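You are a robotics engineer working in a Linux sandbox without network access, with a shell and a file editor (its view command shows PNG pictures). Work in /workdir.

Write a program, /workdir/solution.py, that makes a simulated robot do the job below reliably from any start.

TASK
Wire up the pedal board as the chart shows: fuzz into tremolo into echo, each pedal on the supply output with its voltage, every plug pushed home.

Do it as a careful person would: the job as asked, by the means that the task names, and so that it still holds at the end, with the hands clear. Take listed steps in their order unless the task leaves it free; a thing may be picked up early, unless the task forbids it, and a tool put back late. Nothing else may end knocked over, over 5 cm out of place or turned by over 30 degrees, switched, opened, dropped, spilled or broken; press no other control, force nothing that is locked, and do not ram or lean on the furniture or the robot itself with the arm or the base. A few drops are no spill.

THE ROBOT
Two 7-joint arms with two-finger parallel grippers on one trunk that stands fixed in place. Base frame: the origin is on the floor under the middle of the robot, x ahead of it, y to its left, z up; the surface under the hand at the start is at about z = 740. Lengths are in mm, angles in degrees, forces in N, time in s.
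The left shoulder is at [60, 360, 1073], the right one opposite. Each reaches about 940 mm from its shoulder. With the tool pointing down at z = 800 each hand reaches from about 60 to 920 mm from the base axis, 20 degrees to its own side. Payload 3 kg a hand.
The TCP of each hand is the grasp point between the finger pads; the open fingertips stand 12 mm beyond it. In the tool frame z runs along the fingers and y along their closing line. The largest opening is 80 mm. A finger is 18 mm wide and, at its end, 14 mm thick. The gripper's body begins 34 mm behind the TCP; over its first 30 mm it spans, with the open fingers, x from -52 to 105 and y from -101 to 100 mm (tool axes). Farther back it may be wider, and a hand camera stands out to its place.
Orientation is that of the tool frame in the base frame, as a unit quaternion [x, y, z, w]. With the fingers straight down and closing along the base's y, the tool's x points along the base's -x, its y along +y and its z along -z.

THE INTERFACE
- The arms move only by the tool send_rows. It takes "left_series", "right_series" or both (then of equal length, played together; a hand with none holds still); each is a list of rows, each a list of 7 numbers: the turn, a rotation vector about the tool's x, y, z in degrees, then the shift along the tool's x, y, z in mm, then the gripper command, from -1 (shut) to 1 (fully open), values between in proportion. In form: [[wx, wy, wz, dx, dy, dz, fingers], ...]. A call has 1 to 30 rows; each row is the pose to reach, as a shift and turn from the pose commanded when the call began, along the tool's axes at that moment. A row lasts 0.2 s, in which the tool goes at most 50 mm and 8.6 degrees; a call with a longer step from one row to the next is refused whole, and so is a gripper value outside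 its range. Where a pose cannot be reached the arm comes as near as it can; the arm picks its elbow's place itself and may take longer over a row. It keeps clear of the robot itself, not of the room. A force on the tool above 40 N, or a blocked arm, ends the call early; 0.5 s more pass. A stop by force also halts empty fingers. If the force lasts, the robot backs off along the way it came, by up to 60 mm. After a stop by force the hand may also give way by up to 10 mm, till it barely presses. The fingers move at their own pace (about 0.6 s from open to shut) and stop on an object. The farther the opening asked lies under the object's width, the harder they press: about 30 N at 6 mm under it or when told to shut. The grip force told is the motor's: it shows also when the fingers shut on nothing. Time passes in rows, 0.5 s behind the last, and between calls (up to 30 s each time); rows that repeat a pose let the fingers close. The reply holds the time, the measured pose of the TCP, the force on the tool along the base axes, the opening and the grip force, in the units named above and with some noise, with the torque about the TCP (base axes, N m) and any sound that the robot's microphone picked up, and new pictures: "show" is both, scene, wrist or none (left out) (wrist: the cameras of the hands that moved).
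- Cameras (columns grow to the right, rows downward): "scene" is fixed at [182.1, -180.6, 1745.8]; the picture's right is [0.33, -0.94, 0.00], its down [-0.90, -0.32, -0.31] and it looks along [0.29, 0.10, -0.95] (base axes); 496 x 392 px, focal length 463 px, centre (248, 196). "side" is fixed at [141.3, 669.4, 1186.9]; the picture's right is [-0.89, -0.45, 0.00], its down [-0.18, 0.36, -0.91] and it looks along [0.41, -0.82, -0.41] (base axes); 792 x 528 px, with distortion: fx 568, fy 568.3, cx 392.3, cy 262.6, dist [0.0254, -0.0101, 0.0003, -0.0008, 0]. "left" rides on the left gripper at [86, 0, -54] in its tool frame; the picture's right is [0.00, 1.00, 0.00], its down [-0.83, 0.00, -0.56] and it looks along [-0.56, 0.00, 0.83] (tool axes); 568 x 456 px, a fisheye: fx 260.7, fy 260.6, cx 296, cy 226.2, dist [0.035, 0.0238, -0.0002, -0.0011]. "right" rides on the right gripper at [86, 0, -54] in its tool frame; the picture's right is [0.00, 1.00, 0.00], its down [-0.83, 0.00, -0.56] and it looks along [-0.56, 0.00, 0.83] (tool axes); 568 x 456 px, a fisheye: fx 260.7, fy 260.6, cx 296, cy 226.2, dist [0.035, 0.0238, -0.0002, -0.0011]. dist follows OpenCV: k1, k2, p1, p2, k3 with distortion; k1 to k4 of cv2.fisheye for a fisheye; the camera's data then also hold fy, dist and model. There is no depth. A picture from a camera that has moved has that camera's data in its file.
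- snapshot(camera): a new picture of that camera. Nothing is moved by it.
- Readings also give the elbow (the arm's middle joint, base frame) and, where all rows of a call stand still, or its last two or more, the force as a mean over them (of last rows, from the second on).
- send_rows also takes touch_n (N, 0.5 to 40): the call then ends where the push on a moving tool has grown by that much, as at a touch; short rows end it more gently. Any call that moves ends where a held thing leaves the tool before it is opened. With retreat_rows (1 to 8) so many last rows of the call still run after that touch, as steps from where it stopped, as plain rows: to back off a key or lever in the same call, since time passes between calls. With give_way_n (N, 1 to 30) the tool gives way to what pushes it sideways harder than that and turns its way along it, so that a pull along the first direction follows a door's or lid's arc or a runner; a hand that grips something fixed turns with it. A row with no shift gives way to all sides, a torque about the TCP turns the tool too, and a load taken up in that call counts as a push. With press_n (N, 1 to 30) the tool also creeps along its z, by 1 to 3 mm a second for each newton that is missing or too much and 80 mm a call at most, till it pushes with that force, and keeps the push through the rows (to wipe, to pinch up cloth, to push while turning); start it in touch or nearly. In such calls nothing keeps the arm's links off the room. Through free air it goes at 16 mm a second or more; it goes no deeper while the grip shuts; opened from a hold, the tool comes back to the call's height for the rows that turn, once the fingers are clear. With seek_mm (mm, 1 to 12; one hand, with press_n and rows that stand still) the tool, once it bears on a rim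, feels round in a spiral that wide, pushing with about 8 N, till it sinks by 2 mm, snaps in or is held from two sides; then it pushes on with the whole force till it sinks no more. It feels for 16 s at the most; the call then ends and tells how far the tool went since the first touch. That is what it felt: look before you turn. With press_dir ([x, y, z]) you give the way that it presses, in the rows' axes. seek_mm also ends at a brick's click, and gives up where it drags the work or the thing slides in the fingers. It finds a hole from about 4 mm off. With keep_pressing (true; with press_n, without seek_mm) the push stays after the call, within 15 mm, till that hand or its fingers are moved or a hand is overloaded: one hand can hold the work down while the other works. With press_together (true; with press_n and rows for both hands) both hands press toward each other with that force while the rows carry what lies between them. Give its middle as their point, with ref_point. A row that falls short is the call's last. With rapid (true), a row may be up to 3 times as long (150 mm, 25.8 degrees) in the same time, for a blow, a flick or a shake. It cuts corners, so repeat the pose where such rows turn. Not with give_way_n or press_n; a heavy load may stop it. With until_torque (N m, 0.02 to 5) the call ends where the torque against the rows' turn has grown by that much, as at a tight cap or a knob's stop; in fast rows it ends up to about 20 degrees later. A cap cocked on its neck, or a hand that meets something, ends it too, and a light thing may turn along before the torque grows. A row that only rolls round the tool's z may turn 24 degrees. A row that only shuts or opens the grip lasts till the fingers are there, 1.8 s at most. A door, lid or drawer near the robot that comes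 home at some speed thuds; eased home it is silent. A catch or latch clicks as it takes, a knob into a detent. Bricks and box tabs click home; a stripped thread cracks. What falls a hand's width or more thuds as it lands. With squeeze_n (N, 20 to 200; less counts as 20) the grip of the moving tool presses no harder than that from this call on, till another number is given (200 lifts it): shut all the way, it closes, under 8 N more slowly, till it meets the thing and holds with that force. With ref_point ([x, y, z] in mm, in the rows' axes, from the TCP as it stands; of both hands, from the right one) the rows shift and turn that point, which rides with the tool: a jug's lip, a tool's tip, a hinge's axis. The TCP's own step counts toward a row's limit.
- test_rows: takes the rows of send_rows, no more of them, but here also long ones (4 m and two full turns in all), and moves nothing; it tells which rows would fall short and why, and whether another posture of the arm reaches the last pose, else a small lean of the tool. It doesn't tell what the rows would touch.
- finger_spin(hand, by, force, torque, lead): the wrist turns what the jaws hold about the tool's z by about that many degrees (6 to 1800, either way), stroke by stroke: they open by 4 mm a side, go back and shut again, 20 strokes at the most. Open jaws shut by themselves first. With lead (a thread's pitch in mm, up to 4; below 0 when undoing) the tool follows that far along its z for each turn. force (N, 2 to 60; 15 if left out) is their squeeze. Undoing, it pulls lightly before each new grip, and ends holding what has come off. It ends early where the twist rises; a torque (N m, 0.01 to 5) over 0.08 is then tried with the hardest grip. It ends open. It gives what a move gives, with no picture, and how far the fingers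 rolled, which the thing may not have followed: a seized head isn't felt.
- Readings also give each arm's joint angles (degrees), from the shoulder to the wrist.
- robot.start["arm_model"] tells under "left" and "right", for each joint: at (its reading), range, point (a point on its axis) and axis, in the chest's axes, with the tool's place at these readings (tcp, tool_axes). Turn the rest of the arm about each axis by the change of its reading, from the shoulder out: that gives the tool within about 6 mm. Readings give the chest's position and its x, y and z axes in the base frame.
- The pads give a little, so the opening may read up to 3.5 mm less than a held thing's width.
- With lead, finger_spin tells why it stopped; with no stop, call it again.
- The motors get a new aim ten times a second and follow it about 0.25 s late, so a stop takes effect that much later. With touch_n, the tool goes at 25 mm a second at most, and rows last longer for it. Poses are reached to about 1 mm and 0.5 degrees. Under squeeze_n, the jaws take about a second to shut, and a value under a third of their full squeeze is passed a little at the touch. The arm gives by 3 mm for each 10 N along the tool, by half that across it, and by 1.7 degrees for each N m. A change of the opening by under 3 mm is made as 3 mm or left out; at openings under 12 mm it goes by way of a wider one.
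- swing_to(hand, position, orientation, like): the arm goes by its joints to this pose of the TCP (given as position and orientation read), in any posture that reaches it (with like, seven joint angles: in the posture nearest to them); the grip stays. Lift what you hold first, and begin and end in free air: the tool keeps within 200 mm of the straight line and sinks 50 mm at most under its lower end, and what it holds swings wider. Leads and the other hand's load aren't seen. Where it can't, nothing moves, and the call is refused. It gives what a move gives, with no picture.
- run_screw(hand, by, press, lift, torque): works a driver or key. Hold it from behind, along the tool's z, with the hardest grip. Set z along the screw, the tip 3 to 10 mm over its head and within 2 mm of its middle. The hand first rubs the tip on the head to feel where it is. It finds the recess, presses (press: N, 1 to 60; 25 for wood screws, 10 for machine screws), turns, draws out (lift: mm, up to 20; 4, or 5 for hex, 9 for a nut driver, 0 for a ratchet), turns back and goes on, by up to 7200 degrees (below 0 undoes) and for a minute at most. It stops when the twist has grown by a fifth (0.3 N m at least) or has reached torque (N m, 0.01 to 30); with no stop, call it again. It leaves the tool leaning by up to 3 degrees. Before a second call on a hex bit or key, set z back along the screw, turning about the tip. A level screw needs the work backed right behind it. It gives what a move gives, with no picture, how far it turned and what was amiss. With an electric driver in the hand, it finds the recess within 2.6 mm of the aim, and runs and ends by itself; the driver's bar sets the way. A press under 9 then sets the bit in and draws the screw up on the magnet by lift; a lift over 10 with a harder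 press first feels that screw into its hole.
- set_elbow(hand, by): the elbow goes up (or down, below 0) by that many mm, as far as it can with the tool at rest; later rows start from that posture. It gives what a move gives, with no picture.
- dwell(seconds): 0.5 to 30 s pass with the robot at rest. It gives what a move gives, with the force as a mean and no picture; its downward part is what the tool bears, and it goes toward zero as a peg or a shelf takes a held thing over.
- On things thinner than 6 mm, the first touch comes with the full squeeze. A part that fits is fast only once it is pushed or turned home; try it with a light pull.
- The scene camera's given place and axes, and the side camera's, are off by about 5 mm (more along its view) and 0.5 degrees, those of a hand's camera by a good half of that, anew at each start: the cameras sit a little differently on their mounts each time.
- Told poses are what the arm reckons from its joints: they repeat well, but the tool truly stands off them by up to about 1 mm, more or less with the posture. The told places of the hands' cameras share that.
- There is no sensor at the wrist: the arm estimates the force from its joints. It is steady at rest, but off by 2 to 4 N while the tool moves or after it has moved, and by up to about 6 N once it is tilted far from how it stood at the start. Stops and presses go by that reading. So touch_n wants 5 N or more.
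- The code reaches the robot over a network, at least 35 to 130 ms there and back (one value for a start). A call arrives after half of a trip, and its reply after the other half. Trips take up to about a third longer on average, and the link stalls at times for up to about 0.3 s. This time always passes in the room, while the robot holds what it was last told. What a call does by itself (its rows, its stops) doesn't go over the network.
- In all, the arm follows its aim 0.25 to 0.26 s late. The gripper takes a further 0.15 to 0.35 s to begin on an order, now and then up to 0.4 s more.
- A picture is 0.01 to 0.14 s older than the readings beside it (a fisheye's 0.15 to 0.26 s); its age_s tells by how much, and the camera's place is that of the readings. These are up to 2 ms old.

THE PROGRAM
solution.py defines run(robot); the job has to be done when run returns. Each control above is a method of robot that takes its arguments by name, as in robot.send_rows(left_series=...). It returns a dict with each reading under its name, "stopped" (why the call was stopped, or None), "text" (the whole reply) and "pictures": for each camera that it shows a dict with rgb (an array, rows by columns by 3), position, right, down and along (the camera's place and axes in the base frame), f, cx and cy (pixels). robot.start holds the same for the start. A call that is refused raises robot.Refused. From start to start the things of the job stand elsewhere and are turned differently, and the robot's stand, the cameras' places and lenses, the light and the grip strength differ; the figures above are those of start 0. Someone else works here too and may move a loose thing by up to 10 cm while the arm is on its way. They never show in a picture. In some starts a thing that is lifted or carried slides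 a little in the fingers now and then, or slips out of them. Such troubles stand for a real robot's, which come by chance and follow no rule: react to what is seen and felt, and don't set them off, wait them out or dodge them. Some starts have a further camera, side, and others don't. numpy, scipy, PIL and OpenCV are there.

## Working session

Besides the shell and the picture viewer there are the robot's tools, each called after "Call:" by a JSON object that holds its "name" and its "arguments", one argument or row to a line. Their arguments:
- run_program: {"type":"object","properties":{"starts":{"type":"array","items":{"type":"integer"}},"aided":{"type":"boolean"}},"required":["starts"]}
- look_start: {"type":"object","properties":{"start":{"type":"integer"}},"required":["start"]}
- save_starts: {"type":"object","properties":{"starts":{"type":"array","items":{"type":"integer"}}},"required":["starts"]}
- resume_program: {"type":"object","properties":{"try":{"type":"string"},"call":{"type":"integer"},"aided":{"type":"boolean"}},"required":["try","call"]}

Start 0 reads:
clock: 0.0
left_position: [639.1, 41.1, 1111.5]
left_orientation: [-0.001, 1.0, 0.0, 0.0]
left_wrist_force: [0.0, 0.0, 0.0]
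left_ft_torque: [0.0, 0.0, 0.0]
left_opening: 80.0
left_grasp_force: 0.0
left_joint angles: [26.1, 19.1, 3.3, 86.9, -1.1, 74.0, 29.6]
left_elbow: [220.1, 276.1, 1345.1]
right_position: [565.0, -399.7, 1052.3]
right_orientation: [0.0, 1.0, 0.0, 0.0]
right_wrist_force: [0.0, 0.0, 0.0]
right_ft_torque: [0.0, 0.0, 0.0]
right_opening: 80.0
right_grasp_force: 0.3
right_joint angles: [-5.7, -5.8, 1.2, 128.2, 0.1, 57.5, -4.6]
right_elbow: [110.3, -363.0, 1396.0]
chest position: [0.1, -0.1, 1073.0]
chest axes: [[1.0, 0.0004, 0.0], [-0.0004, 1.0, 0.0], [0.0, 0.0, 1.0]]
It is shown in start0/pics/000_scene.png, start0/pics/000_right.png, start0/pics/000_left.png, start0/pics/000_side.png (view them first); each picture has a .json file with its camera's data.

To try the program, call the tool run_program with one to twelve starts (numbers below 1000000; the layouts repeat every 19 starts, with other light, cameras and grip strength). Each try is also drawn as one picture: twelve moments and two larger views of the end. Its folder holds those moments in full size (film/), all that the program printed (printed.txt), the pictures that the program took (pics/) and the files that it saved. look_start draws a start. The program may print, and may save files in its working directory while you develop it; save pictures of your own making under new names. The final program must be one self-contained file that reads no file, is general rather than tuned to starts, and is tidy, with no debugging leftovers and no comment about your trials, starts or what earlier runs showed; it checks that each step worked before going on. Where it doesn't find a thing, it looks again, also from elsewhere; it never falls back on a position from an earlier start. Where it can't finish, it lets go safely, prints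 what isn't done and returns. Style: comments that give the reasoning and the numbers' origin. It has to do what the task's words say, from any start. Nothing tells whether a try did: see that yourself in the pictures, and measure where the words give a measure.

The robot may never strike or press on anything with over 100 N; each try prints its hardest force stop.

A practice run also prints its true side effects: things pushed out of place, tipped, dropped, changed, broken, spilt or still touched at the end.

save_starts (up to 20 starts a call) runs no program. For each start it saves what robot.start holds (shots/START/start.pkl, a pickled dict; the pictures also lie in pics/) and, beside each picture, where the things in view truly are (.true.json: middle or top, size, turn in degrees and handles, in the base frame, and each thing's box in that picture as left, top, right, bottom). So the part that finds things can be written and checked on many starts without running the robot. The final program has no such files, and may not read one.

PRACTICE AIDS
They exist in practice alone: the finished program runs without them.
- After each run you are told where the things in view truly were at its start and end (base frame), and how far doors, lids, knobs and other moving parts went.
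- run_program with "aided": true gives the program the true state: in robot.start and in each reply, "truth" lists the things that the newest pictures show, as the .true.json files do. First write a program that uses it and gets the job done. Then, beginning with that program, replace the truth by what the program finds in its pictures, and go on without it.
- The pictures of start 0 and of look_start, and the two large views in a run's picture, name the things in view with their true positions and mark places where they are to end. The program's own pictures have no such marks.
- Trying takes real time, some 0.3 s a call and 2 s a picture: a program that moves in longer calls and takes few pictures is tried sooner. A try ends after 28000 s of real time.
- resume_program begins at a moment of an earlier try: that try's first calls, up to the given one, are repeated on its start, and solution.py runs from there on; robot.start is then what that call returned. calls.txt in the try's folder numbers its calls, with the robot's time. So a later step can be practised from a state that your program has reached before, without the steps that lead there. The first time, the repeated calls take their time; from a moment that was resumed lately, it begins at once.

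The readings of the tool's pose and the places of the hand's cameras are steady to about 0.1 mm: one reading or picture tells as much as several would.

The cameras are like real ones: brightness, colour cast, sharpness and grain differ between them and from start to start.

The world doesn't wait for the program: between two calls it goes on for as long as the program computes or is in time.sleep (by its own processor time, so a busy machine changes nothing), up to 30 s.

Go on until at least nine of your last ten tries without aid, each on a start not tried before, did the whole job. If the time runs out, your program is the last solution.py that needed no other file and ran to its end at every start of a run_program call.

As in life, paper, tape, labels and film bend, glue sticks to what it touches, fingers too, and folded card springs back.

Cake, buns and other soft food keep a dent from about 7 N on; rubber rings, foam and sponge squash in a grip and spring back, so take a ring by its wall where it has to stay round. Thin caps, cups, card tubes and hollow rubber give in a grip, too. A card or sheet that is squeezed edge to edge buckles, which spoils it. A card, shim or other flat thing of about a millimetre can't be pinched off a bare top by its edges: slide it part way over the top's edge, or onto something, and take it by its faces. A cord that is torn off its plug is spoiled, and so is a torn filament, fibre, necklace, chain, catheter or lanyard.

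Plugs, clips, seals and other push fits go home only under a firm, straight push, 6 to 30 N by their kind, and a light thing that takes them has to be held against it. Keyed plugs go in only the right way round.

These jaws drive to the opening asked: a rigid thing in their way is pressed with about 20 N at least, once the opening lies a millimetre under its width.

```bash
cd /workdir && ls -laR . | head -50 && nproc && free -g && python3 -c "import cv2, scipy, numpy; print(cv2.__version__, scipy.__version__, numpy.__version__)"
```

```text
.:
total 16
drwxr-xr-x  4 agent agent 4096 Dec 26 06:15 .
drwxr-xr-x 22 root  root  4096 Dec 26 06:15 ..
drwxr-xr-x  2 agent agent 4096 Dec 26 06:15 pics
drwxr-xr-x  3 agent agent 4096 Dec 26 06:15 start0

./pics:
total 8
drwxr-xr-x 2 agent agent 4096 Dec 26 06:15 .
drwxr-xr-x 4 agent agent 4096 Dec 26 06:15 ..

./start0:
total 12
drwxr-xr-x 3 agent agent 4096 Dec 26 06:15 .
drwxr-xr-x 4 agent agent 4096 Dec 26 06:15 ..
drwxr-xr-x 2 agent agent 4096 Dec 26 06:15 pics

./start0/pics:
total 1560
drwxr-xr-x 2 agent agent   4096 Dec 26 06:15 .
drwxr-xr-x 3 agent agent   4096 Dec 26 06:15 ..
-rw-r--r-- 1 agent agent    267 Jan  1  1970 000_left.json
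-rw-r--r-- 1 agent agent 344411 Jan  1  1970 000_left.png
-rw-r--r-- 1 agent agent    271 Jan  1  1970 000_right.json
-rw-r--r-- 1 agent agent 334177 Jan  1  1970 000_right.png
-rw-r--r-- 1 agent agent    196 Jan  1  1970 000_scene.json
-rw-r--r-- 1 agent agent 283256 Jan  1  1970 000_scene.png
-rw-r--r-- 1 agent agent    274 Jan  1  1970 000_side.json
-rw-r--r-- 1 agent agent 600816 Jan  1  1970 000_side.png
2
               total        used        free      shared  buff/cache   available
Mem:               3           0           3           0           0           3
Swap:              0           0           0
4.12.0 1.16.1 2.3.5
```

View /workdir/start0/pics/000_scene.png

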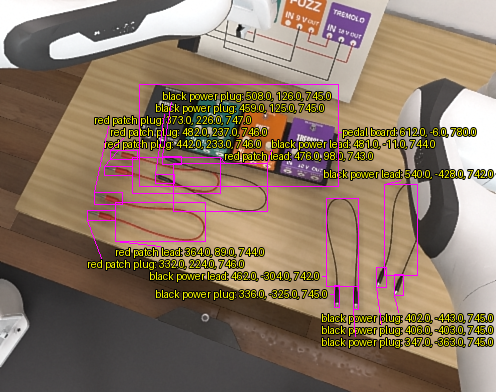

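View /workdir/start0/pics/000_right.png

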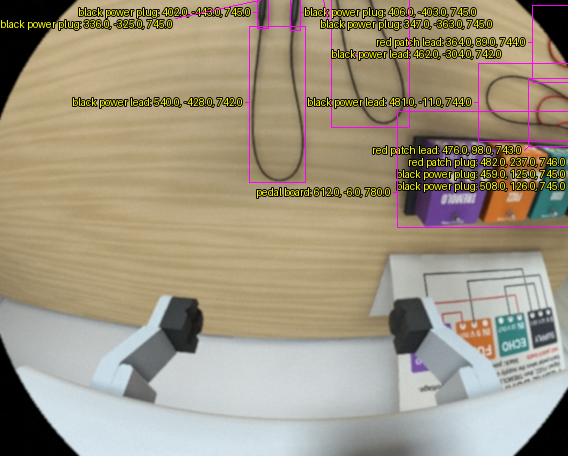

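View /workdir/start0/pics/000_left.png

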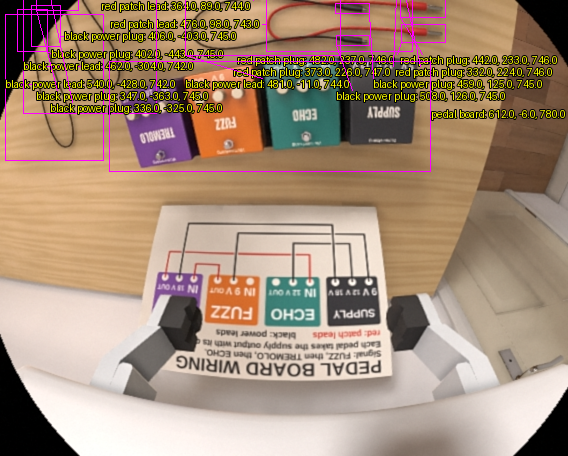

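View /workdir/start0/pics/000_side.png

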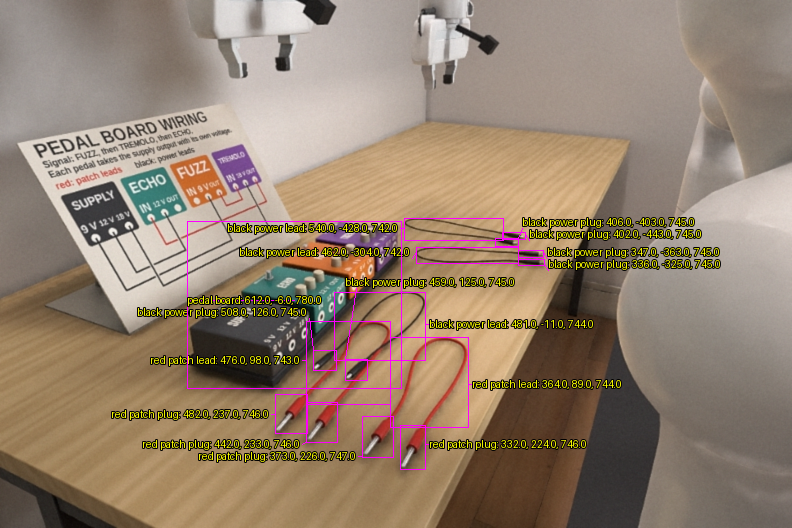

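Call:
{"name": "save_starts", "arguments": {
  "starts": [0,1,2,3,4,5,6,7,8,9,10,11,12,13,14,15,16,17,18]
}}

```text
shots/0: start.pkl, pics/000_scene.true.json, pics/000_right.true.json, pics/000_left.true.json, pics/000_side.true.json
shots/1: start.pkl, pics/000_scene.true.json, pics/000_right.true.json, pics/000_left.true.json, pics/000_side.true.json
shots/2: start.pkl, pics/000_scene.true.json, pics/000_right.true.json, pics/000_left.true.json, pics/000_side.true.json
shots/3: start.pkl, pics/000_scene.true.json, pics/000_right.true.json, pics/000_left.true.json, pics/000_side.true.json
shots/4: start.pkl, pics/000_scene.true.json, pics/000_right.true.json, pics/000_left.true.json, pics/000_side.true.json
shots/5: start.pkl, pics/000_scene.true.json, pics/000_right.true.json, pics/000_left.true.json, pics/000_side.true.json
shots/6: start.pkl, pics/000_scene.true.json, pics/000_right.true.json, pics/000_left.true.json, pics/000_side.true.json
shots/7: start.pkl, pics/000_scene.true.json, pics/000_right.true.json, pics/000_left.true.json, pics/000_side.true.json
shots/8: start.pkl, pics/000_scene.true.json, pics/000_right.true.json, pics/000_left.true.json, pics/000_side.true.json
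shots/9: start.pkl, pics/000_scene.true.json, pics/000_right.true.json, pics/000_left.true.json, pics/000_side.true.json
shots/10: start.pkl, pics/000_scene.true.json, pics/000_right.true.json, pics/000_left.true.json, pics/000_side.true.json
shots/11: start.pkl, pics/000_scene.true.json, pics/000_right.true.json, pics/000_left.true.json, pics/000_side.true.json
shots/12: start.pkl, pics/000_scene.true.json, pics/000_right.true.json, pics/000_left.true.json, pics/000_side.true.json
shots/13: start.pkl, pics/000_scene.true.json, pics/000_right.true.json, pics/000_left.true.json, pics/000_side.true.json
shots/14: start.pkl, pics/000_scene.true.json, pics/000_right.true.json, pics/000_left.true.json, pics/000_side.true.json
shots/15: start.pkl, pics/000_scene.true.json, pics/000_right.true.json, pics/000_left.true.json, pics/000_side.true.json
shots/16: start.pkl, pics/000_scene.true.json, pics/000_right.true.json, pics/000_left.true.json, pics/000_side.true.json
shots/17: start.pkl, pics/000_scene.true.json, pics/000_right.true.json, pics/000_left.true.json, pics/000_side.true.json
shots/18: start.pkl, pics/000_scene.true.json, pics/000_right.true.json, pics/000_left.true.json, pics/000_side.true.json
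```

```bash
cd /workdir && cat start0/pics/*.json; ls -R shots | head -40
```

```text
{"position": [552.7, 40.6, 1165.1], "right": [-0.0023, 1.0, -0.0013], "down": [0.826, 0.0026, 0.5637], "along": [0.5637, 0.0002, -0.826], "f": 260.7, "cx": 296.0, "cy": 226.2, "fy": 260.6, "dist": [0.035, 0.0238, -0.0002, -0.0011], "model": "fisheye", "age_s": 0.256}{"position": [478.4, -399.3, 1106.6], "right": [-0.0018, 1.0, -0.0016], "down": [0.8262, 0.0024, 0.5635], "along": [0.5635, -0.0003, -0.8262], "f": 260.7, "cx": 296.0, "cy": 226.2, "fy": 260.6, "dist": [0.035, 0.0238, -0.0002, -0.0011], "model": "fisheye", "age_s": 0.19}{"position": [182.1, -180.6, 1745.8], "right": [0.3328, -0.943, 0.0], "down": [-0.8971, -0.3166, -0.3083], "along": [0.2907, 0.1026, -0.9513], "f": 463.4, "cx": 248.0, "cy": 196.0, "age_s": 0.021}{"position": [141.3, 669.4, 1186.9], "right": [-0.8935, -0.449, 0.0], "down": [-0.1834, 0.365, -0.9128], "along": [0.4098, -0.8156, -0.4085], "f": 568.0, "cx": 392.3, "cy": 262.6, "fy": 568.3, "dist": [0.0254, -0.0101, 0.0003, -0.0008, 0], "model": "radial", "age_s": 0.047}shots:
0
1
10
11
12
13
14
15
16
17
18
2
3
4
5
6
7
8
9

shots/0:
pics
start.pkl

shots/0/pics:
000_left.json
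000_left.png
000_left.true.json
000_right.json
000_right.png
000_right.true.json
000_scene.json
000_scene.png
000_scene.true.json
000_side.json
000_side.png
000_side.true.json

shots/1:
```

```bash
cd /workdir && cat shots/0/pics/000_scene.true.json; echo; python3 -c "
import pickle
s=pickle.load(open('shots/0/start.pkl','rb'))
for k,v in s.items():
    if k=='pictures':
        for c,p in v.items(): print(c,{a:(b if a!='rgb' else b.shape) for a,b in p.items()})
    else: print(k,repr(v))
"
```

```text
{"time_s": 0.0, "things": [{"name": "red patch lead", "centre": [476.0, 98.0, 743.0], "corners": [[445.0, 202.0, 746.0], [472.0, 8.0, 742.0], [505.0, 12.0, 744.0], [485.0, 205.0, 746.0]], "top_z": 746.0, "box": [132, 157, 220, 193]}, {"name": "red patch plug", "centre": [442.0, 233.0, 746.0], "size": [13.0, 13.0, 68.0], "yaw": -175.0, "tilt": 90, "foot_top_z": [738.0, 754.0], "box": [104, 166, 132, 175]}, {"name": "red patch plug", "centre": [482.0, 237.0, 746.0], "size": [13.0, 13.0, 68.0], "yaw": -175.0, "tilt": 90, "foot_top_z": [738.0, 754.0], "box": [110, 150, 137, 159]}, {"name": "red patch lead", "centre": [364.0, 89.0, 744.0], "corners": [[334.0, 192.0, 746.0], [356.0, 1.0, 742.0], [394.0, 5.0, 742.0], [374.0, 195.0, 746.0]], "top_z": 746.0, "box": [115, 202, 205, 241]}, {"name": "red patch plug", "centre": [332.0, 224.0, 746.0], "size": [13.0, 13.0, 68.0], "yaw": -176.0, "tilt": 90, "foot_top_z": [737.0, 755.0], "box": [87, 210, 115, 220]}, {"name": "red patch plug", "centre": [373.0, 226.0, 747.0], "size": [13.0, 13.0, 68.0], "yaw": 180.0, "tilt": 91, "foot_top_z": [737.0, 757.0], "box": [94, 192, 122, 204]}, {"name": "black power lead", "centre": [540.0, -428.0, 742.0], "corners": [[427.0, -405.0, 745.0], [423.0, -445.0, 745.0], [634.0, -447.0, 742.0], [634.0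, -406.0, 742.0]], "top_z": 745.0, "box": [384, 184, 417, 275]}, {"name": "black power plug", "centre": [402.0, -443.0, 745.0], "size": [10.0, 10.0, 48.0], "yaw": -96.0, "tilt": 90, "foot_top_z": [739.0, 751.0], "box": [394, 274, 403, 295]}, {"name": "black power plug", "centre": [406.0, -403.0, 745.0], "size": [10.0, 10.0, 48.0], "yaw": -96.0, "tilt": 90, "foot_top_z": [739.0, 751.0], "box": [376, 267, 386, 287]}, {"name": "black power lead", "centre": [462.0, -304.0, 742.0], "corners": [[356.0, -319.0, 745.0], [367.0, -357.0, 745.0], [547.0, -292.0, 742.0], [534.0, -255.0, 742.0]], "top_z": 745.0, "box": [326, 198, 358, 286]}, {"name": "black power plug", "centre": [347.0, -363.0, 745.0], "size": [10.0, 10.0, 48.0], "yaw": -74.0, "tilt": 90, "foot_top_z": [739.0, 751.0], "box": [353, 286, 358, 309]}, {"name": "black power plug", "centre": [336.0, -325.0, 745.0], "size": [10.0, 10.0, 48.0], "yaw": -74.0, "tilt": 90, "foot_top_z": [739.0, 751.0], "box": [334, 285, 339, 307]}, {"name": "black power lead", "centre": [481.0, -11.0, 744.0], "corners": [[458.0, 103.0, 745.0], [465.0, -107.0, 742.0], [506.0, -103.0, 742.0], [507.0, 105.0, 745.0]], "top_z": 748.0, "box": [173, 163, 267, 211]}, {"name": "black power plug", "centre": [459.0, 125.0, 745.0], "size": [10.0, 10.0, 48.0], "yaw": 177.0, "tilt": 90, "foot_top_z": [739.0, 751.0], "box": [155, 174, 174, 183]}, {"name": "black power plug", "centre": [508.0, 126.0, 745.0], "size": [10.0, 10.0, 48.0], "yaw": 177.0, "tilt": 90, "foot_top_z": [738.0, 751.0], "box": [162, 156, 181, 164]}, {"name": "pedal board", "centre": [612.0, -6.0, 780.0], "size": [444.0, 132.0, 80.0], "yaw": -86.0, "tilt": 0, "foot_top_z": [740.0, 820.0], "box": [139, 84, 338, 186]}]}
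stopped None
text 'clock: 0.0\nleft_position: [639.1, 41.1, 1111.5]\nleft_orientation: [-0.001, 1.0, 0.0, 0.0]\nleft_wrist_force: [0.0, 0.0, 0.0]\nleft_ft_torque: [0.0, 0.0, 0.0]\nleft_opening: 80.0\nleft_grasp_force: 0.0\nleft_joint angles: [26.1, 19.1, 3.3, 86.9, -1.1, 74.0, 29.6]\nleft_elbow: [220.1, 276.1, 1345.1]\nright_position: [565.0, -399.7, 1052.3]\nright_orientation: [0.0, 1.0, 0.0, 0.0]\nright_wrist_force: [0.0, 0.0, 0.0]\nright_ft_torque: [0.0, 0.0, 0.0]\nright_opening: 80.0\nright_grasp_force: 0.3\nright_joint angles: [-5.7, -5.8, 1.2, 128.2, 0.1, 57.5, -4.6]\nright_elbow: [110.3, -363.0, 1396.0]\nchest position: [0.1, -0.1, 1073.0]\nchest axes: [[1.0, 0.0004, 0.0], [-0.0004, 1.0, 0.0], [0.0, 0.0, 1.0]]'
clock 0.0
left_position [639.1, 41.1, 1111.5]
left_orientation [-0.001, 1.0, 0.0, 0.0]
left_wrist_force [0.0, 0.0, 0.0]
left_ft_torque [0.0, 0.0, 0.0]
left_opening 80.0
left_grasp_force 0.0
left_joint angles [26.1, 19.1, 3.3, 86.9, -1.1, 74.0, 29.6]
left_elbow [220.1, 276.1, 1345.1]
right_position [565.0, -399.7, 1052.3]
right_orientation [0.0, 1.0, 0.0, 0.0]
right_wrist_force [0.0, 0.0, 0.0]
right_ft_torque [0.0, 0.0, 0.0]
right_opening 80.0
right_grasp_force 0.3
right_joint angles [-5.7, -5.8, 1.2, 128.2, 0.1, 57.5, -4.6]
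right_elbow [110.3, -363.0, 1396.0]
chest position [0.1, -0.1, 1073.0]
chest axes [[1.0, 0.0004, 0.0], [-0.0004, 1.0, 0.0], [0.0, 0.0, 1.0]]
scene {'position': array([ 182.1, -180.6, 1745.8]), 'right': array([ 0.3328, -0.943 ,  0.    ]), 'down': array([-0.8971, -0.3166, -0.3083]), 'along': array([ 0.2907,  0.1026, -0.9513]), 'f': 463.4, 'cx': 248.0, 'cy': 196.0, 'age_s': 0.021, 'rgb': (392, 496, 3)}
right {'position': array([ 478.4, -399.3, 1106.6]), 'right': array([-0.0018,  1.    , -0.0016]), 'down': array([0.8262, 0.0024, 0.5635]), 'along': array([ 5.635e-01, -3.000e-04, -8.262e-01]), 'f': 260.7, 'cx': 296.0, 'cy': 226.2, 'fy': 260.6, 'dist': array([ 0.035 ,  0.0238, -0.0002, -0.0011]), 'model': 'fisheye', 'age_s': 0.19, 'rgb': (456, 568, 3)}
left {'position': array([ 552.7,   40.6, 1165.1]), 'right': array([-0.0023,  1.    , -0.0013]), 'down': array([0.826 , 0.0026, 0.5637]), 'along': array([ 5.637e-01,  2.000e-04, -8.260e-01]), 'f': 260.7, 'cx': 296.0, 'cy': 226.2, 'fy': 260.6, 'dist': array([ 0.035 ,  0.0238, -0.0002, -0.0011]), 'model': 'fisheye', 'age_s': 0.256, 'rgb': (456, 568, 3)}
side {'position': array([ 141.3,  669.4, 1186.9]), 'right': array([-0.8935, -0.449 ,  0.    ]), 'down': array([-0.1834,  0.365 , -0.9128]), 'along': array([ 0.4098, -0.8156, -0.4085]), 'f': 568.0, 'cx': 392.3, 'cy': 262.6, 'fy': 568.3, 'dist': array([ 0.0254, -0.0101,  0.0003, -0.0008,  0.    ]), 'model': 'radial', 'age_s': 0.047, 'rgb': (528, 792, 3)}
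arm_model {'left': {'at': [26.12, 19.08, 3.3, 86.89, -1.13, 74.03, 29.58], 'range': [[-164.0, 164.0], [-99.0, 99.0], [-164.0, 164.0], [6.0, 174.0], [-164.0, 164.0], [-33.0, 179.0], [-209.0, 119.0]], 'point': [[60.0, 360.0, 0.0], [60.0, 360.0, 0.0], [152.7, 314.5, 298.6], [220.5, 276.0, 271.7], [562.3, 84.2, 245.6], [562.3, 84.2, 245.6], [638.9, 40.8, 138.7]], 'axis': [[0.0, 0.0, -1.0], [0.4402, 0.8979, 0.0], [-0.2934, 0.1439, -0.9451], [0.4883, 0.8725, -0.0188], [-0.8366, 0.4741, 0.2746], [0.4931, 0.87, 0.0002], [-0.0006, 0.0001, 1.0]], 'slides': [False, False, False, False, False, False, False], 'tcp': [639.0, 40.8, 38.7], 'tool_axes': [[-1.0, -0.0007, -0.0006], [-0.0007, 1.0, -0.0001], [0.0006, -0.0001, -1.0]]}, 'right': {'at': [-5.72, -5.77, 1.19, 128.24, 0.13, 57.52, -4.62], 'range': [[-164.0, 164.0], [-99.0, 99.0], [-164.0, 164.0], [6.0, 174.0], [-164.0, 164.0], [-33.0, 179.0], [-209.0, 119.0]], 'point': [[60.0, -360.0, 0.0], [60.0, -360.0, 0.0], [28.4, -356.8, 314.4], [110.2, -363.3, 322.7], [477.3, -392.7, 186.1], [477.3, -392.7, 186.1], [565.0, -399.8, 79.1]], 'axis': [[0.0, 0.0, 1.0], [0.0996, 0.995, 0.0], [-0.1, 0.01, 0.9949], [0.079, 0.9969, -0.0021], [0.8409, -0.0678, -0.5369], [0.0802, 0.9968, -0.0002], [0.0001, -0.0002, -1.0]], 'slides': [False, False, False, False, False, False, False], 'tcp': [565.0, -399.8, -20.9], 'tool_axes': [[-1.0, -0.0003, -0.0001], [-0.0003, 1.0, -0.0002], [0.0001, -0.0002, -1.0]]}}
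```

```bash
cd /workdir && mkdir -p view && python3 -c "
import cv2,numpy as np
ims=[]
for i in range(19):
    im=cv2.imread(f'shots/{i}/pics/000_scene.png'); print(i,im.shape)
    im=cv2.resize(im,(496,392))
    cv2.putText(im,str(i),(5,25),0,0.9,(0,255,0),2)
    ims.append(im)
ims.append(ims[0]*0)
cv2.imwrite('view/sc_a.png',np.vstack([np.hstack(ims[r*4:r*4+4]) for r in range(3)]))
cv2.imwrite('view/sc_b.png',np.vstack([np.hstack(ims[r*4:r*4+4]) for r in range(3,5)]))
"
```

```text
0 (392, 496, 3)
1 (392, 496, 3)
2 (392, 496, 3)
3 (392, 496, 3)
4 (392, 496, 3)
5 (392, 496, 3)
6 (392, 496, 3)
7 (392, 496, 3)
8 (392, 496, 3)
9 (392, 496, 3)
10 (392, 496, 3)
11 (392, 496, 3)
12 (392, 496, 3)
13 (392, 496, 3)
14 (392, 496, 3)
15 (392, 496, 3)
16 (392, 496, 3)
17 (392, 496, 3)
18 (392, 496, 3)
```

View /workdir/view/sc_a.png

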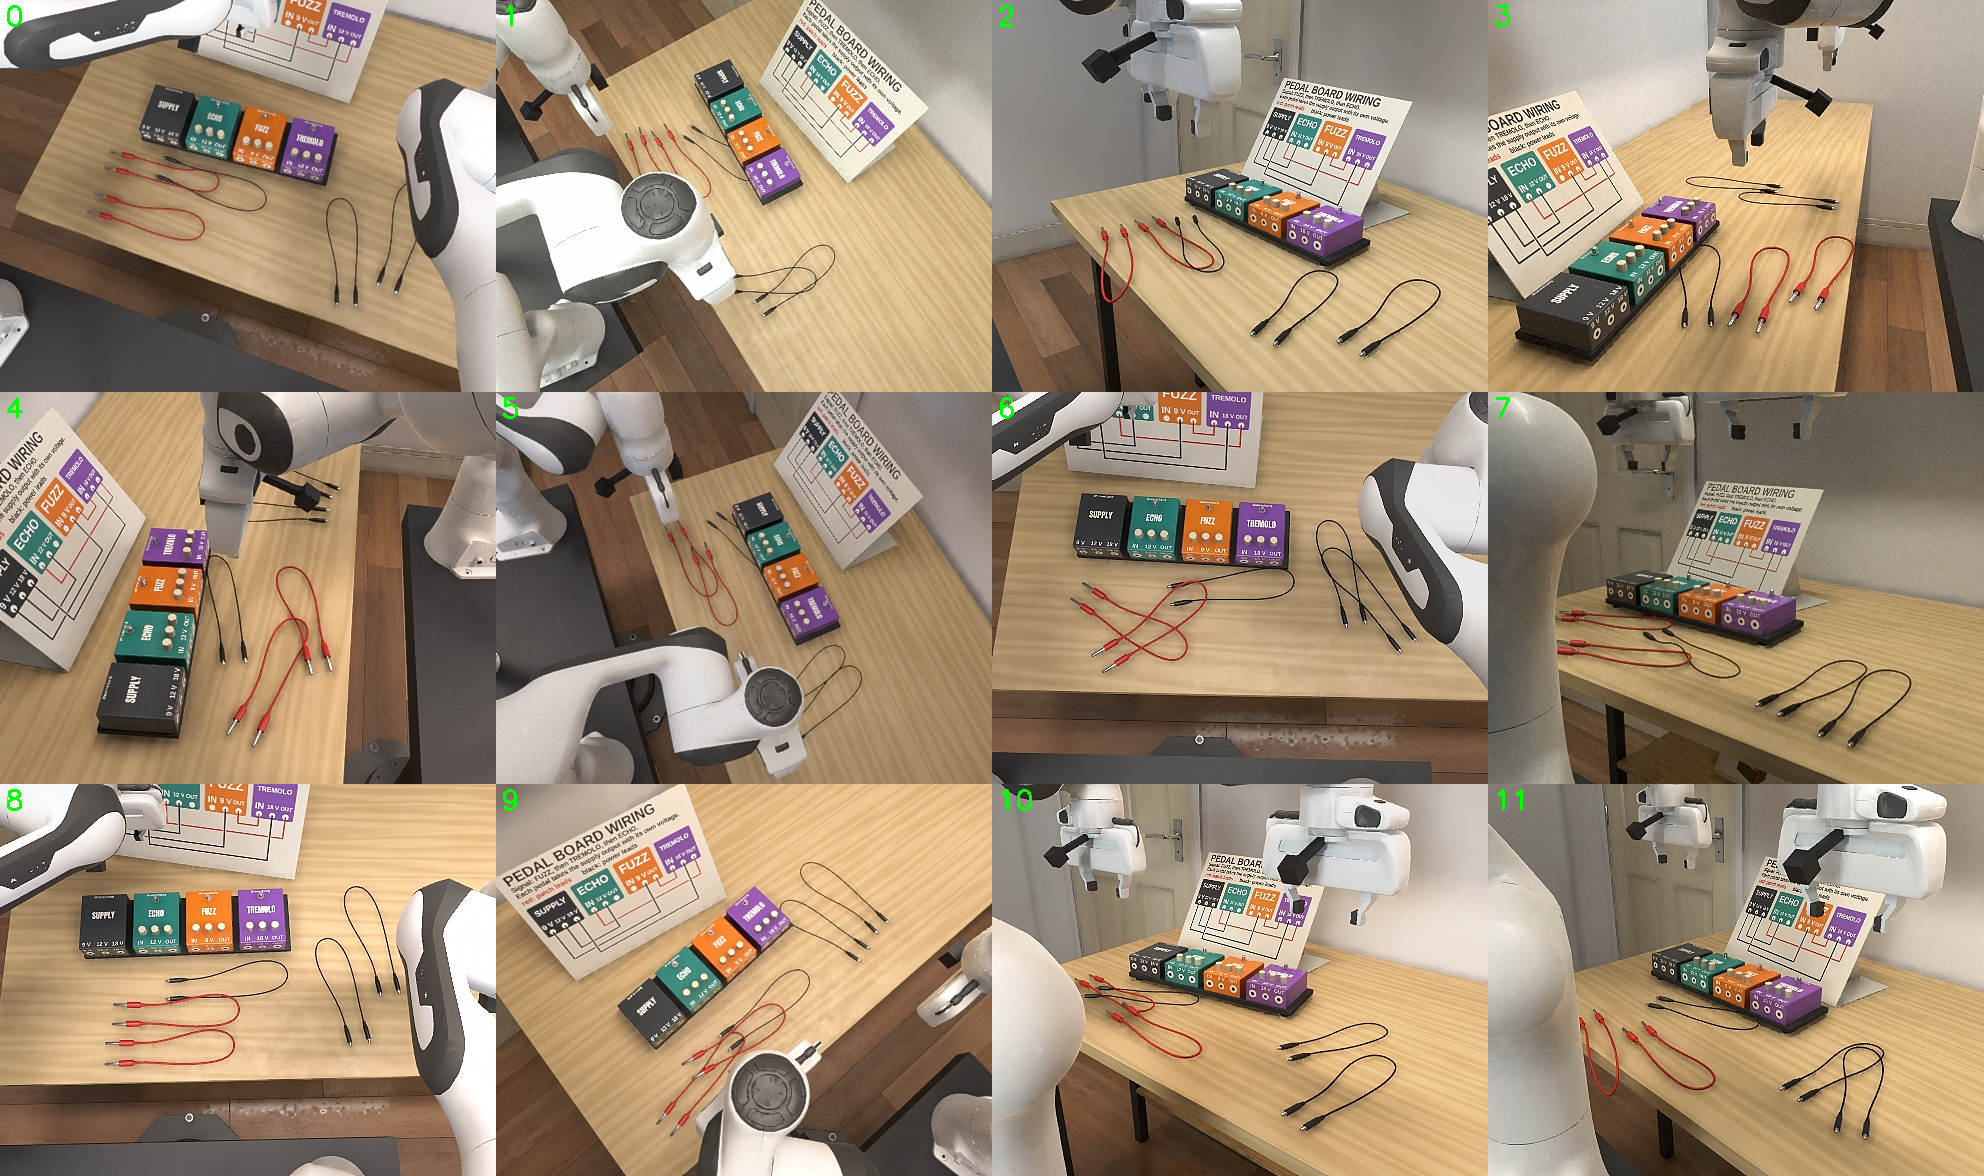

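View /workdir/view/sc_b.png

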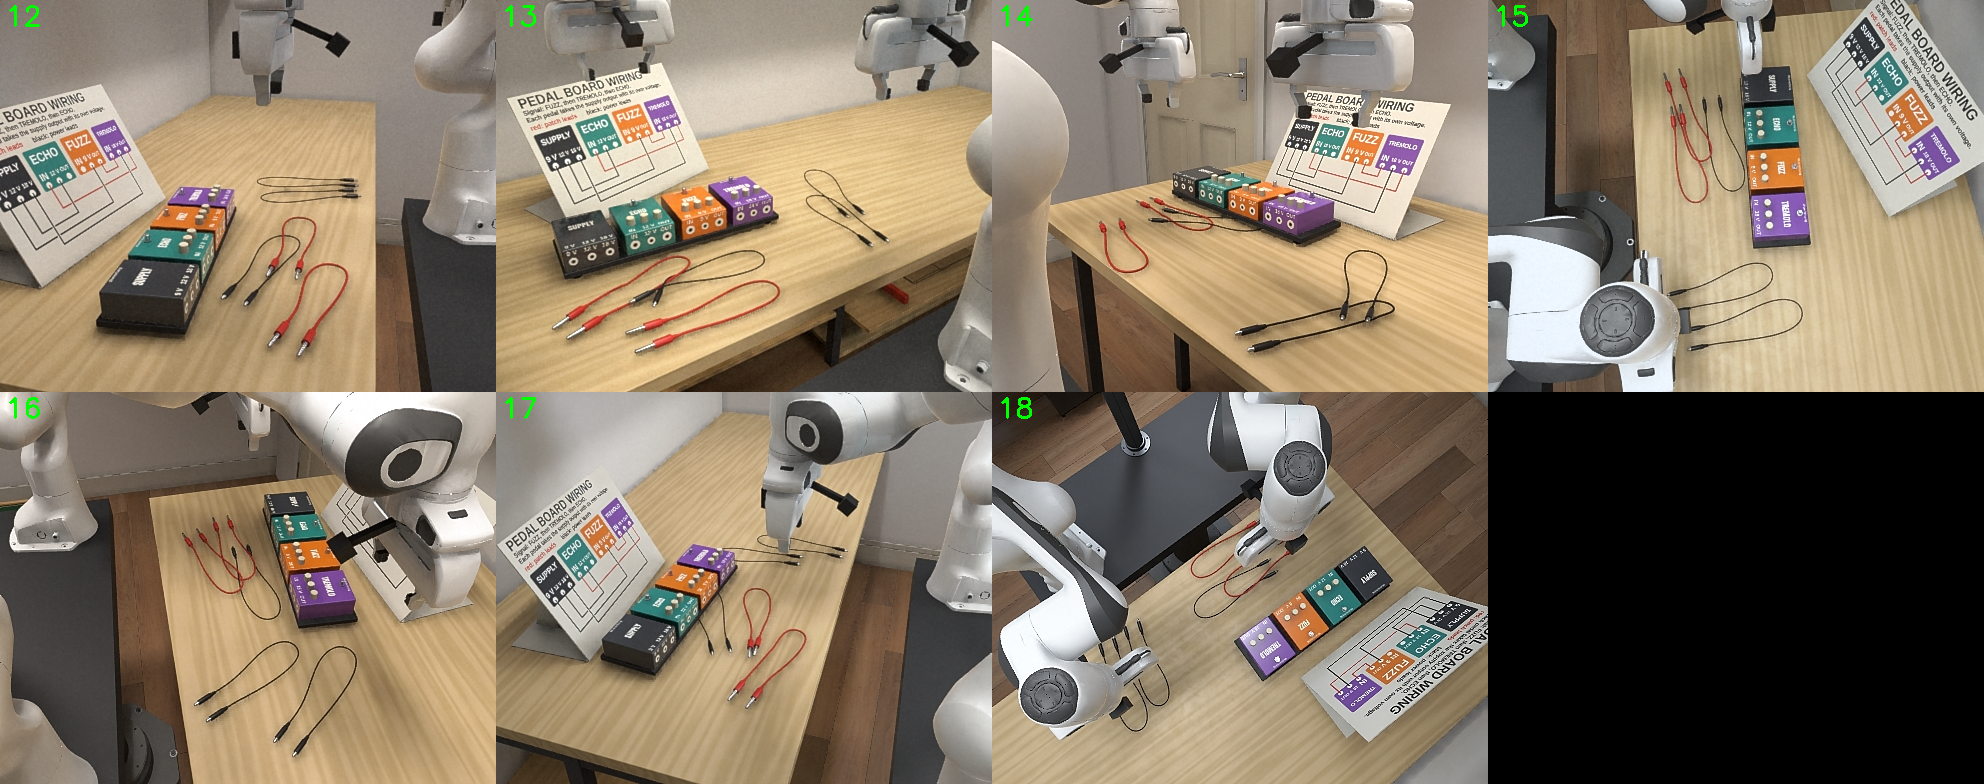

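```bash
cd /workdir && cat > tab.py <<'E'
import json,glob,pickle,numpy as np
for i in range(19):
    seen={}
    for f in glob.glob(f'shots/{i}/pics/*.true.json'):
        for t in json.load(open(f))['things']:
            seen[(t['name'],tuple(t['centre']))]=t
    s=pickle.load(open(f'shots/{i}/start.pkl','rb'))
    print('==',i,s['left_position'],s['right_position'],s['chest position'],s['chest axes'][0],list(s['pictures']), s['pictures']['left']['f'],s['pictures']['left']['rgb'].shape)
    for k,t in sorted(seen.items()):
        if 'lead' in t['name']: continue
        print('  ',t['name'][:5],[int(v) for v in t['centre']],t.get('yaw'),t.get('tilt'),t.get('size') if 'plug' not in t['name'] else '',end=';')
    print()
E
python3 tab.py
```

```text
== 0 [639.1, 41.1, 1111.5] [565.0, -399.7, 1052.3] [0.1, -0.1, 1073.0] [1.0, 0.0004, 0.0] ['scene', 'right', 'left', 'side'] 260.7 (456, 568, 3)
   black [336, -325, 745] -74.0 90 ;   black [347, -363, 745] -74.0 90 ;   black [402, -443, 745] -96.0 90 ;   black [406, -403, 745] -96.0 90 ;   black [459, 125, 745] 177.0 90 ;   black [508, 126, 745] 177.0 90 ;   pedal [612, -6, 780] -86.0 0 [444.0, 132.0, 80.0];   red p [332, 224, 746] -176.0 90 ;   red p [373, 226, 747] 180.0 91 ;   red p [442, 233, 746] -175.0 90 ;   red p [482, 237, 746] -175.0 90 ;
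== 1 [407.6, -43.7, 1074.0] [433.1, -420.4, 1112.8] [-0.2, 0.0, 1072.9] [1.0, 0.0, 0.0] ['scene', 'right', 'left', 'side'] 260.7 (456, 568, 3)
   black [448, -501, 745] -123.0 90 ;   black [470, -468, 745] -123.0 90 ;   black [496, -594, 745] -91.0 90 ;   black [497, -555, 745] -87.0 89 ;   black [577, -57, 745] -158.0 90 ;   black [614, -42, 745] -158.0 90 ;   pedal [732, -139, 780] -96.0 0 [444.0, 132.0, 80.0];   red p [426, 30, 746] 171.0 90 ;   red p [468, 24, 747] 167.0 91 ;   red p [500, -7, 746] -180.0 90 ;   red p [541, -7, 747] 176.0 92 ;
== 2 [524.7, -20.0, 1027.6] [379.9, -382.6, 1078.6] [-0.1, -0.2, 1073.0] [1.0, 0.0004, 0.0] ['scene', 'right', 'left', 'side'] 260.7 (456, 568, 3)
   black [491, -397, 745] -69.0 90 ;   black [505, -435, 745] -69.0 90 ;   black [576, 25, 745] 159.0 90 ;   black [587, -486, 745] -82.0 90 ;   black [592, -526, 745] -82.0 90 ;   black [613, 11, 745] 159.0 90 ;   pedal [740, -92, 780] -82.0 0 [444.0, 132.0, 80.0];   red p [416, 51, 746] 167.0 90 ;   red p [456, 42, 746] 167.0 90 ;   red p [498, 43, 746] -180.0 90 ;   red p [540, 43, 746] 180.0 90 ;
== 3 [481.7, 58.1, 1007.6] [424.9, -418.5, 1065.7] [0.2, -0.1, 1073.1] [1.0, 0.0004, 0.0] ['scene', 'right', 'left', 'side'] 260.7 (456, 568, 3)
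   black [401, -396, 745] -96.0 90 ;   black [405, -357, 745] -96.0 90 ;   black [527, 109, 745] -160.0 90 ;   black [549, -457, 745] -98.0 90 ;   black [555, -419, 745] 83.0 90 ;   black [565, 123, 745] -160.0 90 ;   pedal [695, 23, 780] -95.0 0 [444.0, 132.0, 80.0];   red p [369, 14, 746] 170.0 90 ;   red p [411, 7, 747] 166.0 91 ;   red p [450, 93, 746] -180.0 90 ;   red p [492, 93, 747] 175.0 92 ;
== 4 [483.4, -41.2, 1016.8] [416.3, -551.6, 1112.5] [-0.2, 0.0, 1073.1] [1.0, 0.0004, 0.0] ['scene', 'right', 'left', 'side'] 260.7 (456, 568, 3)
   black [345, -524, 745] -115.0 90 ;   black [362, -488, 745] -115.0 90 ;   black [367, -392, 745] -88.0 90 ;   black [368, -432, 745] -88.0 90 ;   black [471, -5, 745] -163.0 90 ;   black [510, 7, 745] -163.0 90 ;   pedal [632, -35, 780] -84.0 0 [444.0, 132.0, 80.0];   red p [322, -24, 746] -163.0 90 ;   red p [356, -11, 747] -161.0 88 ;   red p [417, 137, 746] 166.0 90 ;   red p [458, 126, 747] 161.0 93 ;
== 5 [405.8, 62.0, 1109.3] [433.2, -407.4, 1013.2] [0.0, 0.2, 1073.1] [1.0, 0.0004, 0.0] ['scene', 'right', 'left', 'side'] 260.7 (456, 568, 3)
   black [501, -437, 745] -73.0 90 ;   black [505, -360, 745] -75.0 90 ;   black [513, -475, 745] -73.0 90 ;   black [515, -398, 745] -75.0 90 ;   black [534, 176, 745] -153.0 90 ;   black [570, 195, 745] -153.0 90 ;   pedal [670, -38, 780] -89.0 0 [444.0, 132.0, 80.0];   red p [404, 189, 746] -174.0 90 ;   red p [446, 193, 746] -174.0 90 ;   red p [449, 93, 746] -180.0 90 ;   red p [491, 93, 747] 177.0 91 ;
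== 6 [678.1, 104.0, 1084.6] [520.2, -396.7, 1042.2] [0.1, 0.1, 1073.2] [1.0, 0.0004, 0.0] ['scene', 'right', 'left', 'side'] 260.7 (456, 568, 3)
   black [388, -439, 745] -54.0 90 ;   black [411, -471, 745] -54.0 90 ;   black [441, -339, 745] -79.0 90 ;   black [449, -378, 745] -76.0 89 ;   black [464, -3, 745] -168.0 90 ;   black [503, 5, 745] -168.0 90 ;   red p [337, 116, 746] -145.0 90 ;   red p [368, 141, 746] -146.0 90 ;   red p [451, 196, 746] 148.0 90 ;   red p [485, 176, 746] 148.0 90 ;   wirin [846, 48, 873] -95.0 0 [420.0, 193.0, 265.0];
== 7 [573.2, -31.0, 1062.7] [412.3, -402.0, 1113.3] [0.1, 0.3, 1073.0] [1.0, 0.0004, 0.0] ['scene', 'right', 'left', 'side'] 260.7 (456, 568, 3)
   black [414, -500, 745] -88.0 90 ;   black [415, -540, 745] -88.0 90 ;   black [428, -435, 745] -99.0 90 ;   black [434, -395, 745] -99.0 90 ;   black [521, -67, 745] 163.0 90 ;   black [559, -79, 745] 163.0 90 ;   pedal [678, -56, 780] -90.0 0 [444.0, 132.0, 80.0];   red p [371, -4, 746] -158.0 90 ;   red p [408, 11, 746] -158.0 90 ;   red p [486, 148, 746] -156.0 90 ;   red p [523, 164, 746] -156.0 90 ;
== 8 [668.4, 19.1, 1026.5] [437.1, -525.9, 1055.9] [-0.2, 0.0, 1072.9] [1.0, 0.0004, 0.0] ['scene', 'right', 'left', 'side'] 260.7 (456, 568, 3)
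   black [364, -413, 745] -79.0 90 ;   black [372, -452, 745] -79.0 90 ;   black [452, -57, 745] -177.0 90 ;   black [469, -486, 745] -82.0 90 ;   black [475, -525, 745] -82.0 90 ;   black [492, -55, 745] -177.0 90 ;   pedal [612, -79, 780] -89.0 0 [444.0, 132.0, 80.0];   red p [318, 53, 746] -178.0 90 ;   red p [359, 55, 747] 179.0 91 ;   red p [400, 43, 746] -180.0 90 ;   red p [440, 43, 746] 178.0 90 ;
== 9 [407.3, -50.8, 1062.6] [333.4, -407.8, 1066.8] [-0.1, 0.1, 1072.8] [1.0, 0.0004, 0.0] ['scene', 'right', 'left', 'side'] 260.7 (456, 568, 3)
   black [502, -445, 745] -77.0 90 ;   black [512, -484, 745] -76.0 90 ;   black [521, -90, 746] -169.0 86 ;   black [528, -532, 745] -87.0 90 ;   black [530, -572, 745] -87.0 90 ;   black [560, -92, 745] 178.0 90 ;   pedal [708, -160, 780] -86.0 0 [444.0, 132.0, 80.0];   red p [467, 113, 746] -169.0 90 ;   red p [506, 121, 746] -169.0 90 ;   red p [520, 1, 747] 168.0 92 ;   red p [560, 0, 746] 170.0 90 ;
== 10 [484.0, 37.9, 1016.8] [523.6, -402.5, 1038.9] [0.1, -0.1, 1072.9] [1.0, 0.0004, 0.0] ['scene', 'right', 'left', 'side'] 260.7 (456, 568, 3)
   black [447, -447, 745] -104.0 90 ;   black [456, -408, 745] -104.0 90 ;   black [504, 169, 746] -140.0 86 ;   black [551, 183, 745] -149.0 88 ;   black [586, -338, 745] -118.0 90 ;   black [604, -303, 745] -118.0 90 ;   pedal [732, -18, 780] -81.0 0 [444.0, 132.0, 80.0];   red p [475, 45, 746] 173.0 90 ;   red p [515, 40, 749] 167.0 96 ;   red p [536, 250, 746] 177.0 90 ;   red p [576, 247, 746] 179.0 89 ;
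== 11 [561.3, 25.2, 1048.6] [399.4, -511.9, 1065.0] [0.3, 0.0, 1073.1] [1.0, 0.0004, 0.0] ['scene', 'right', 'left', 'side'] 260.7 (456, 568, 3)
   black [426, -511, 745] -63.0 90 ;   black [444, -547, 745] -63.0 90 ;   black [447, -439, 745] -95.0 90 ;   black [451, -399, 745] -95.0 90 ;   black [467, 1, 745] -160.0 90 ;   black [505, 15, 745] -160.0 90 ;   pedal [636, -70, 780] -88.0 0 [444.0, 132.0, 80.0];   red p [313, 50, 746] -14.0 90 ;   red p [351, 41, 746] -14.0 90 ;   red p [354, -75, 746] 172.0 90 ;   red p [395, -80, 747] 169.0 91 ;
== 12 [409.4, -34.7, 1064.1] [69.1, -779.9, 1077.5] [0.1, -0.0, 1072.8] [1.0, 0.0004, 0.0] ['scene', 'right', 'left', 'side'] 260.7 (456, 568, 3)
   black [286, -464, 745] -73.0 90 ;   black [295, -540, 745] -83.0 90 ;   black [298, -502, 745] -73.0 90 ;   black [300, -580, 745] -83.0 90 ;   black [424, 19, 745] 168.0 90 ;   black [463, 10, 745] 167.0 90 ;   pedal [577, -78, 780] -85.0 0 [444.0, 132.0, 80.0];   red p [324, 108, 746] 168.0 90 ;   red p [362, -86, 746] -180.0 90 ;   red p [364, 99, 747] 165.0 91 ;   red p [409, -83, 746] 174.0 90 ;
== 13 [603.6, -35.8, 1089.2] [323.3, -410.3, 1066.3] [-0.1, -0.1, 1073.0] [1.0, 0.0004, 0.0] ['scene', 'right', 'left', 'side'] 260.7 (456, 568, 3)
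   black [370, -462, 745] -97.0 90 ;   black [375, -423, 745] -97.0 90 ;   black [433, -3, 746] 24.0 85 ;   black [443, 20, 751] -17.0 86 ;   black [477, -504, 745] -101.0 90 ;   black [485, -465, 745] -101.0 90 ;   pedal [613, -107, 780] -94.0 0 [444.0, 132.0, 80.0];   red p [333, 41, 746] 178.0 90 ;   red p [375, 40, 747] 175.0 91 ;   red p [425, 119, 746] -163.0 90 ;   red p [462, 134, 746] -157.0 90 ;
== 14 [482.4, 51.7, 1024.7] [503.5, -339.5, 1034.9] [0.0, -0.0, 1072.9] [1.0, 0.0004, 0.0] ['scene', 'right', 'left', 'side'] 260.7 (456, 568, 3)
   black [375, -352, 745] -107.0 90 ;   black [387, -314, 745] -108.0 90 ;   black [515, 139, 745] -137.0 90 ;   black [524, -370, 746] -44.0 86 ;   black [541, -402, 748] -89.0 94 ;   black [569, 175, 745] -160.0 90 ;   pedal [714, 57, 780] -88.0 0 [444.0, 132.0, 80.0];   red p [403, 182, 746] 162.0 90 ;   red p [441, 169, 747] 159.0 91 ;   red p [546, 258, 746] -176.0 89 ;   red p [585, 259, 746] -180.0 90 ;
== 15 [657.5, 144.0, 1016.2] [461.0, -374.2, 1021.0] [-0.0, -0.1, 1073.1] [1.0, 0.0, 0.0] ['scene', 'right', 'left', 'side'] 260.7 (456, 568, 3)
   black [458, -293, 745] -82.0 90 ;   black [464, -333, 745] -82.0 90 ;   black [492, -374, 745] -85.0 90 ;   black [496, -414, 745] -85.0 90 ;   black [564, 167, 745] -178.0 90 ;   black [604, 168, 745] -178.0 90 ;   pedal [716, 4, 780] -93.0 0 [444.0, 132.0, 80.0];   red p [475, 238, 746] -168.0 90 ;   red p [481, 138, 746] -177.0 90 ;   red p [505, 142, 746] -174.0 90 ;   red p [514, 247, 746] -168.0 90 ;
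== 16 [500.6, 140.2, 1067.8] [599.7, -306.8, 1058.6] [0.1, 0.0, 1072.9] [1.0, 0.0004, 0.0] ['scene', 'right', 'left', 'side'] 260.7 (456, 568, 3)
   black [325, -244, 745] -67.0 90 ;   black [341, -281, 745] -67.0 90 ;   black [445, -342, 745] -53.0 90 ;   black [469, -374, 745] -53.0 90 ;   black [472, 158, 745] 178.0 90 ;   black [512, 156, 745] 178.0 90 ;   pedal [635, 87, 780] -95.0 0 [444.0, 132.0, 80.0];   red p [362, 233, 746] -165.0 90 ;   red p [402, 244, 746] -166.0 90 ;   red p [447, 283, 746] -179.0 90 ;   red p [488, 283, 746] -180.0 90 ;
== 17 [406.8, 56.4, 1068.3] [508.8, -414.2, 1030.2] [0.3, -0.2, 1073.1] [1.0, 0.0, 0.0] ['scene', 'right', 'left', 'side'] 260.7 (456, 568, 3)
   black [373, -466, 745] -99.0 90 ;   black [379, -427, 745] -99.0 90 ;   black [484, -350, 745] -87.0 90 ;   black [486, -390, 745] -87.0 90 ;   black [539, 24, 745] -149.0 90 ;   black [573, 45, 745] -149.0 90 ;   pedal [698, -59, 780] -94.0 0 [444.0, 132.0, 80.0];   red p [439, 158, 746] 168.0 90 ;   red p [478, 7, 746] -175.0 90 ;   red p [478, 149, 746] 168.0 90 ;   red p [491, 18, 747] -169.0 92 ;
== 18 [407.0, 47.6, 1082.7] [442.3, -379.9, 1051.3] [0.0, -0.2, 1073.0] [1.0, 0.0004, 0.0] ['scene', 'right', 'left', 'side'] 260.7 (456, 568, 3)
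   black [284, -433, 745] -107.0 90 ;   black [288, -353, 745] -108.0 90 ;   black [296, -395, 745] -107.0 90 ;   black [300, -315, 745] -108.0 90 ;   black [371, 69, 745] 171.0 90 ;   black [410, 62, 745] 171.0 90 ;   pedal [568, 81, 780] -92.0 0 [444.0, 132.0, 80.0];   red p [261, 122, 746] 175.0 90 ;   red p [303, 119, 747] 171.0 91 ;   red p [351, 160, 746] -179.0 90 ;   red p [391, 161, 746] 180.0 90 ;
```

```bash
cd /workdir && python3 -c "
import cv2,numpy as np
im=cv2.imread('shots/13/pics/000_scene.png'); print(im.shape)
cv2.imwrite('view/a.png',cv2.resize(im[50:392,0:400],None,fx=4,fy=4,interpolation=cv2.INTER_CUBIC))
"
```

```text
(392, 496, 3)
```

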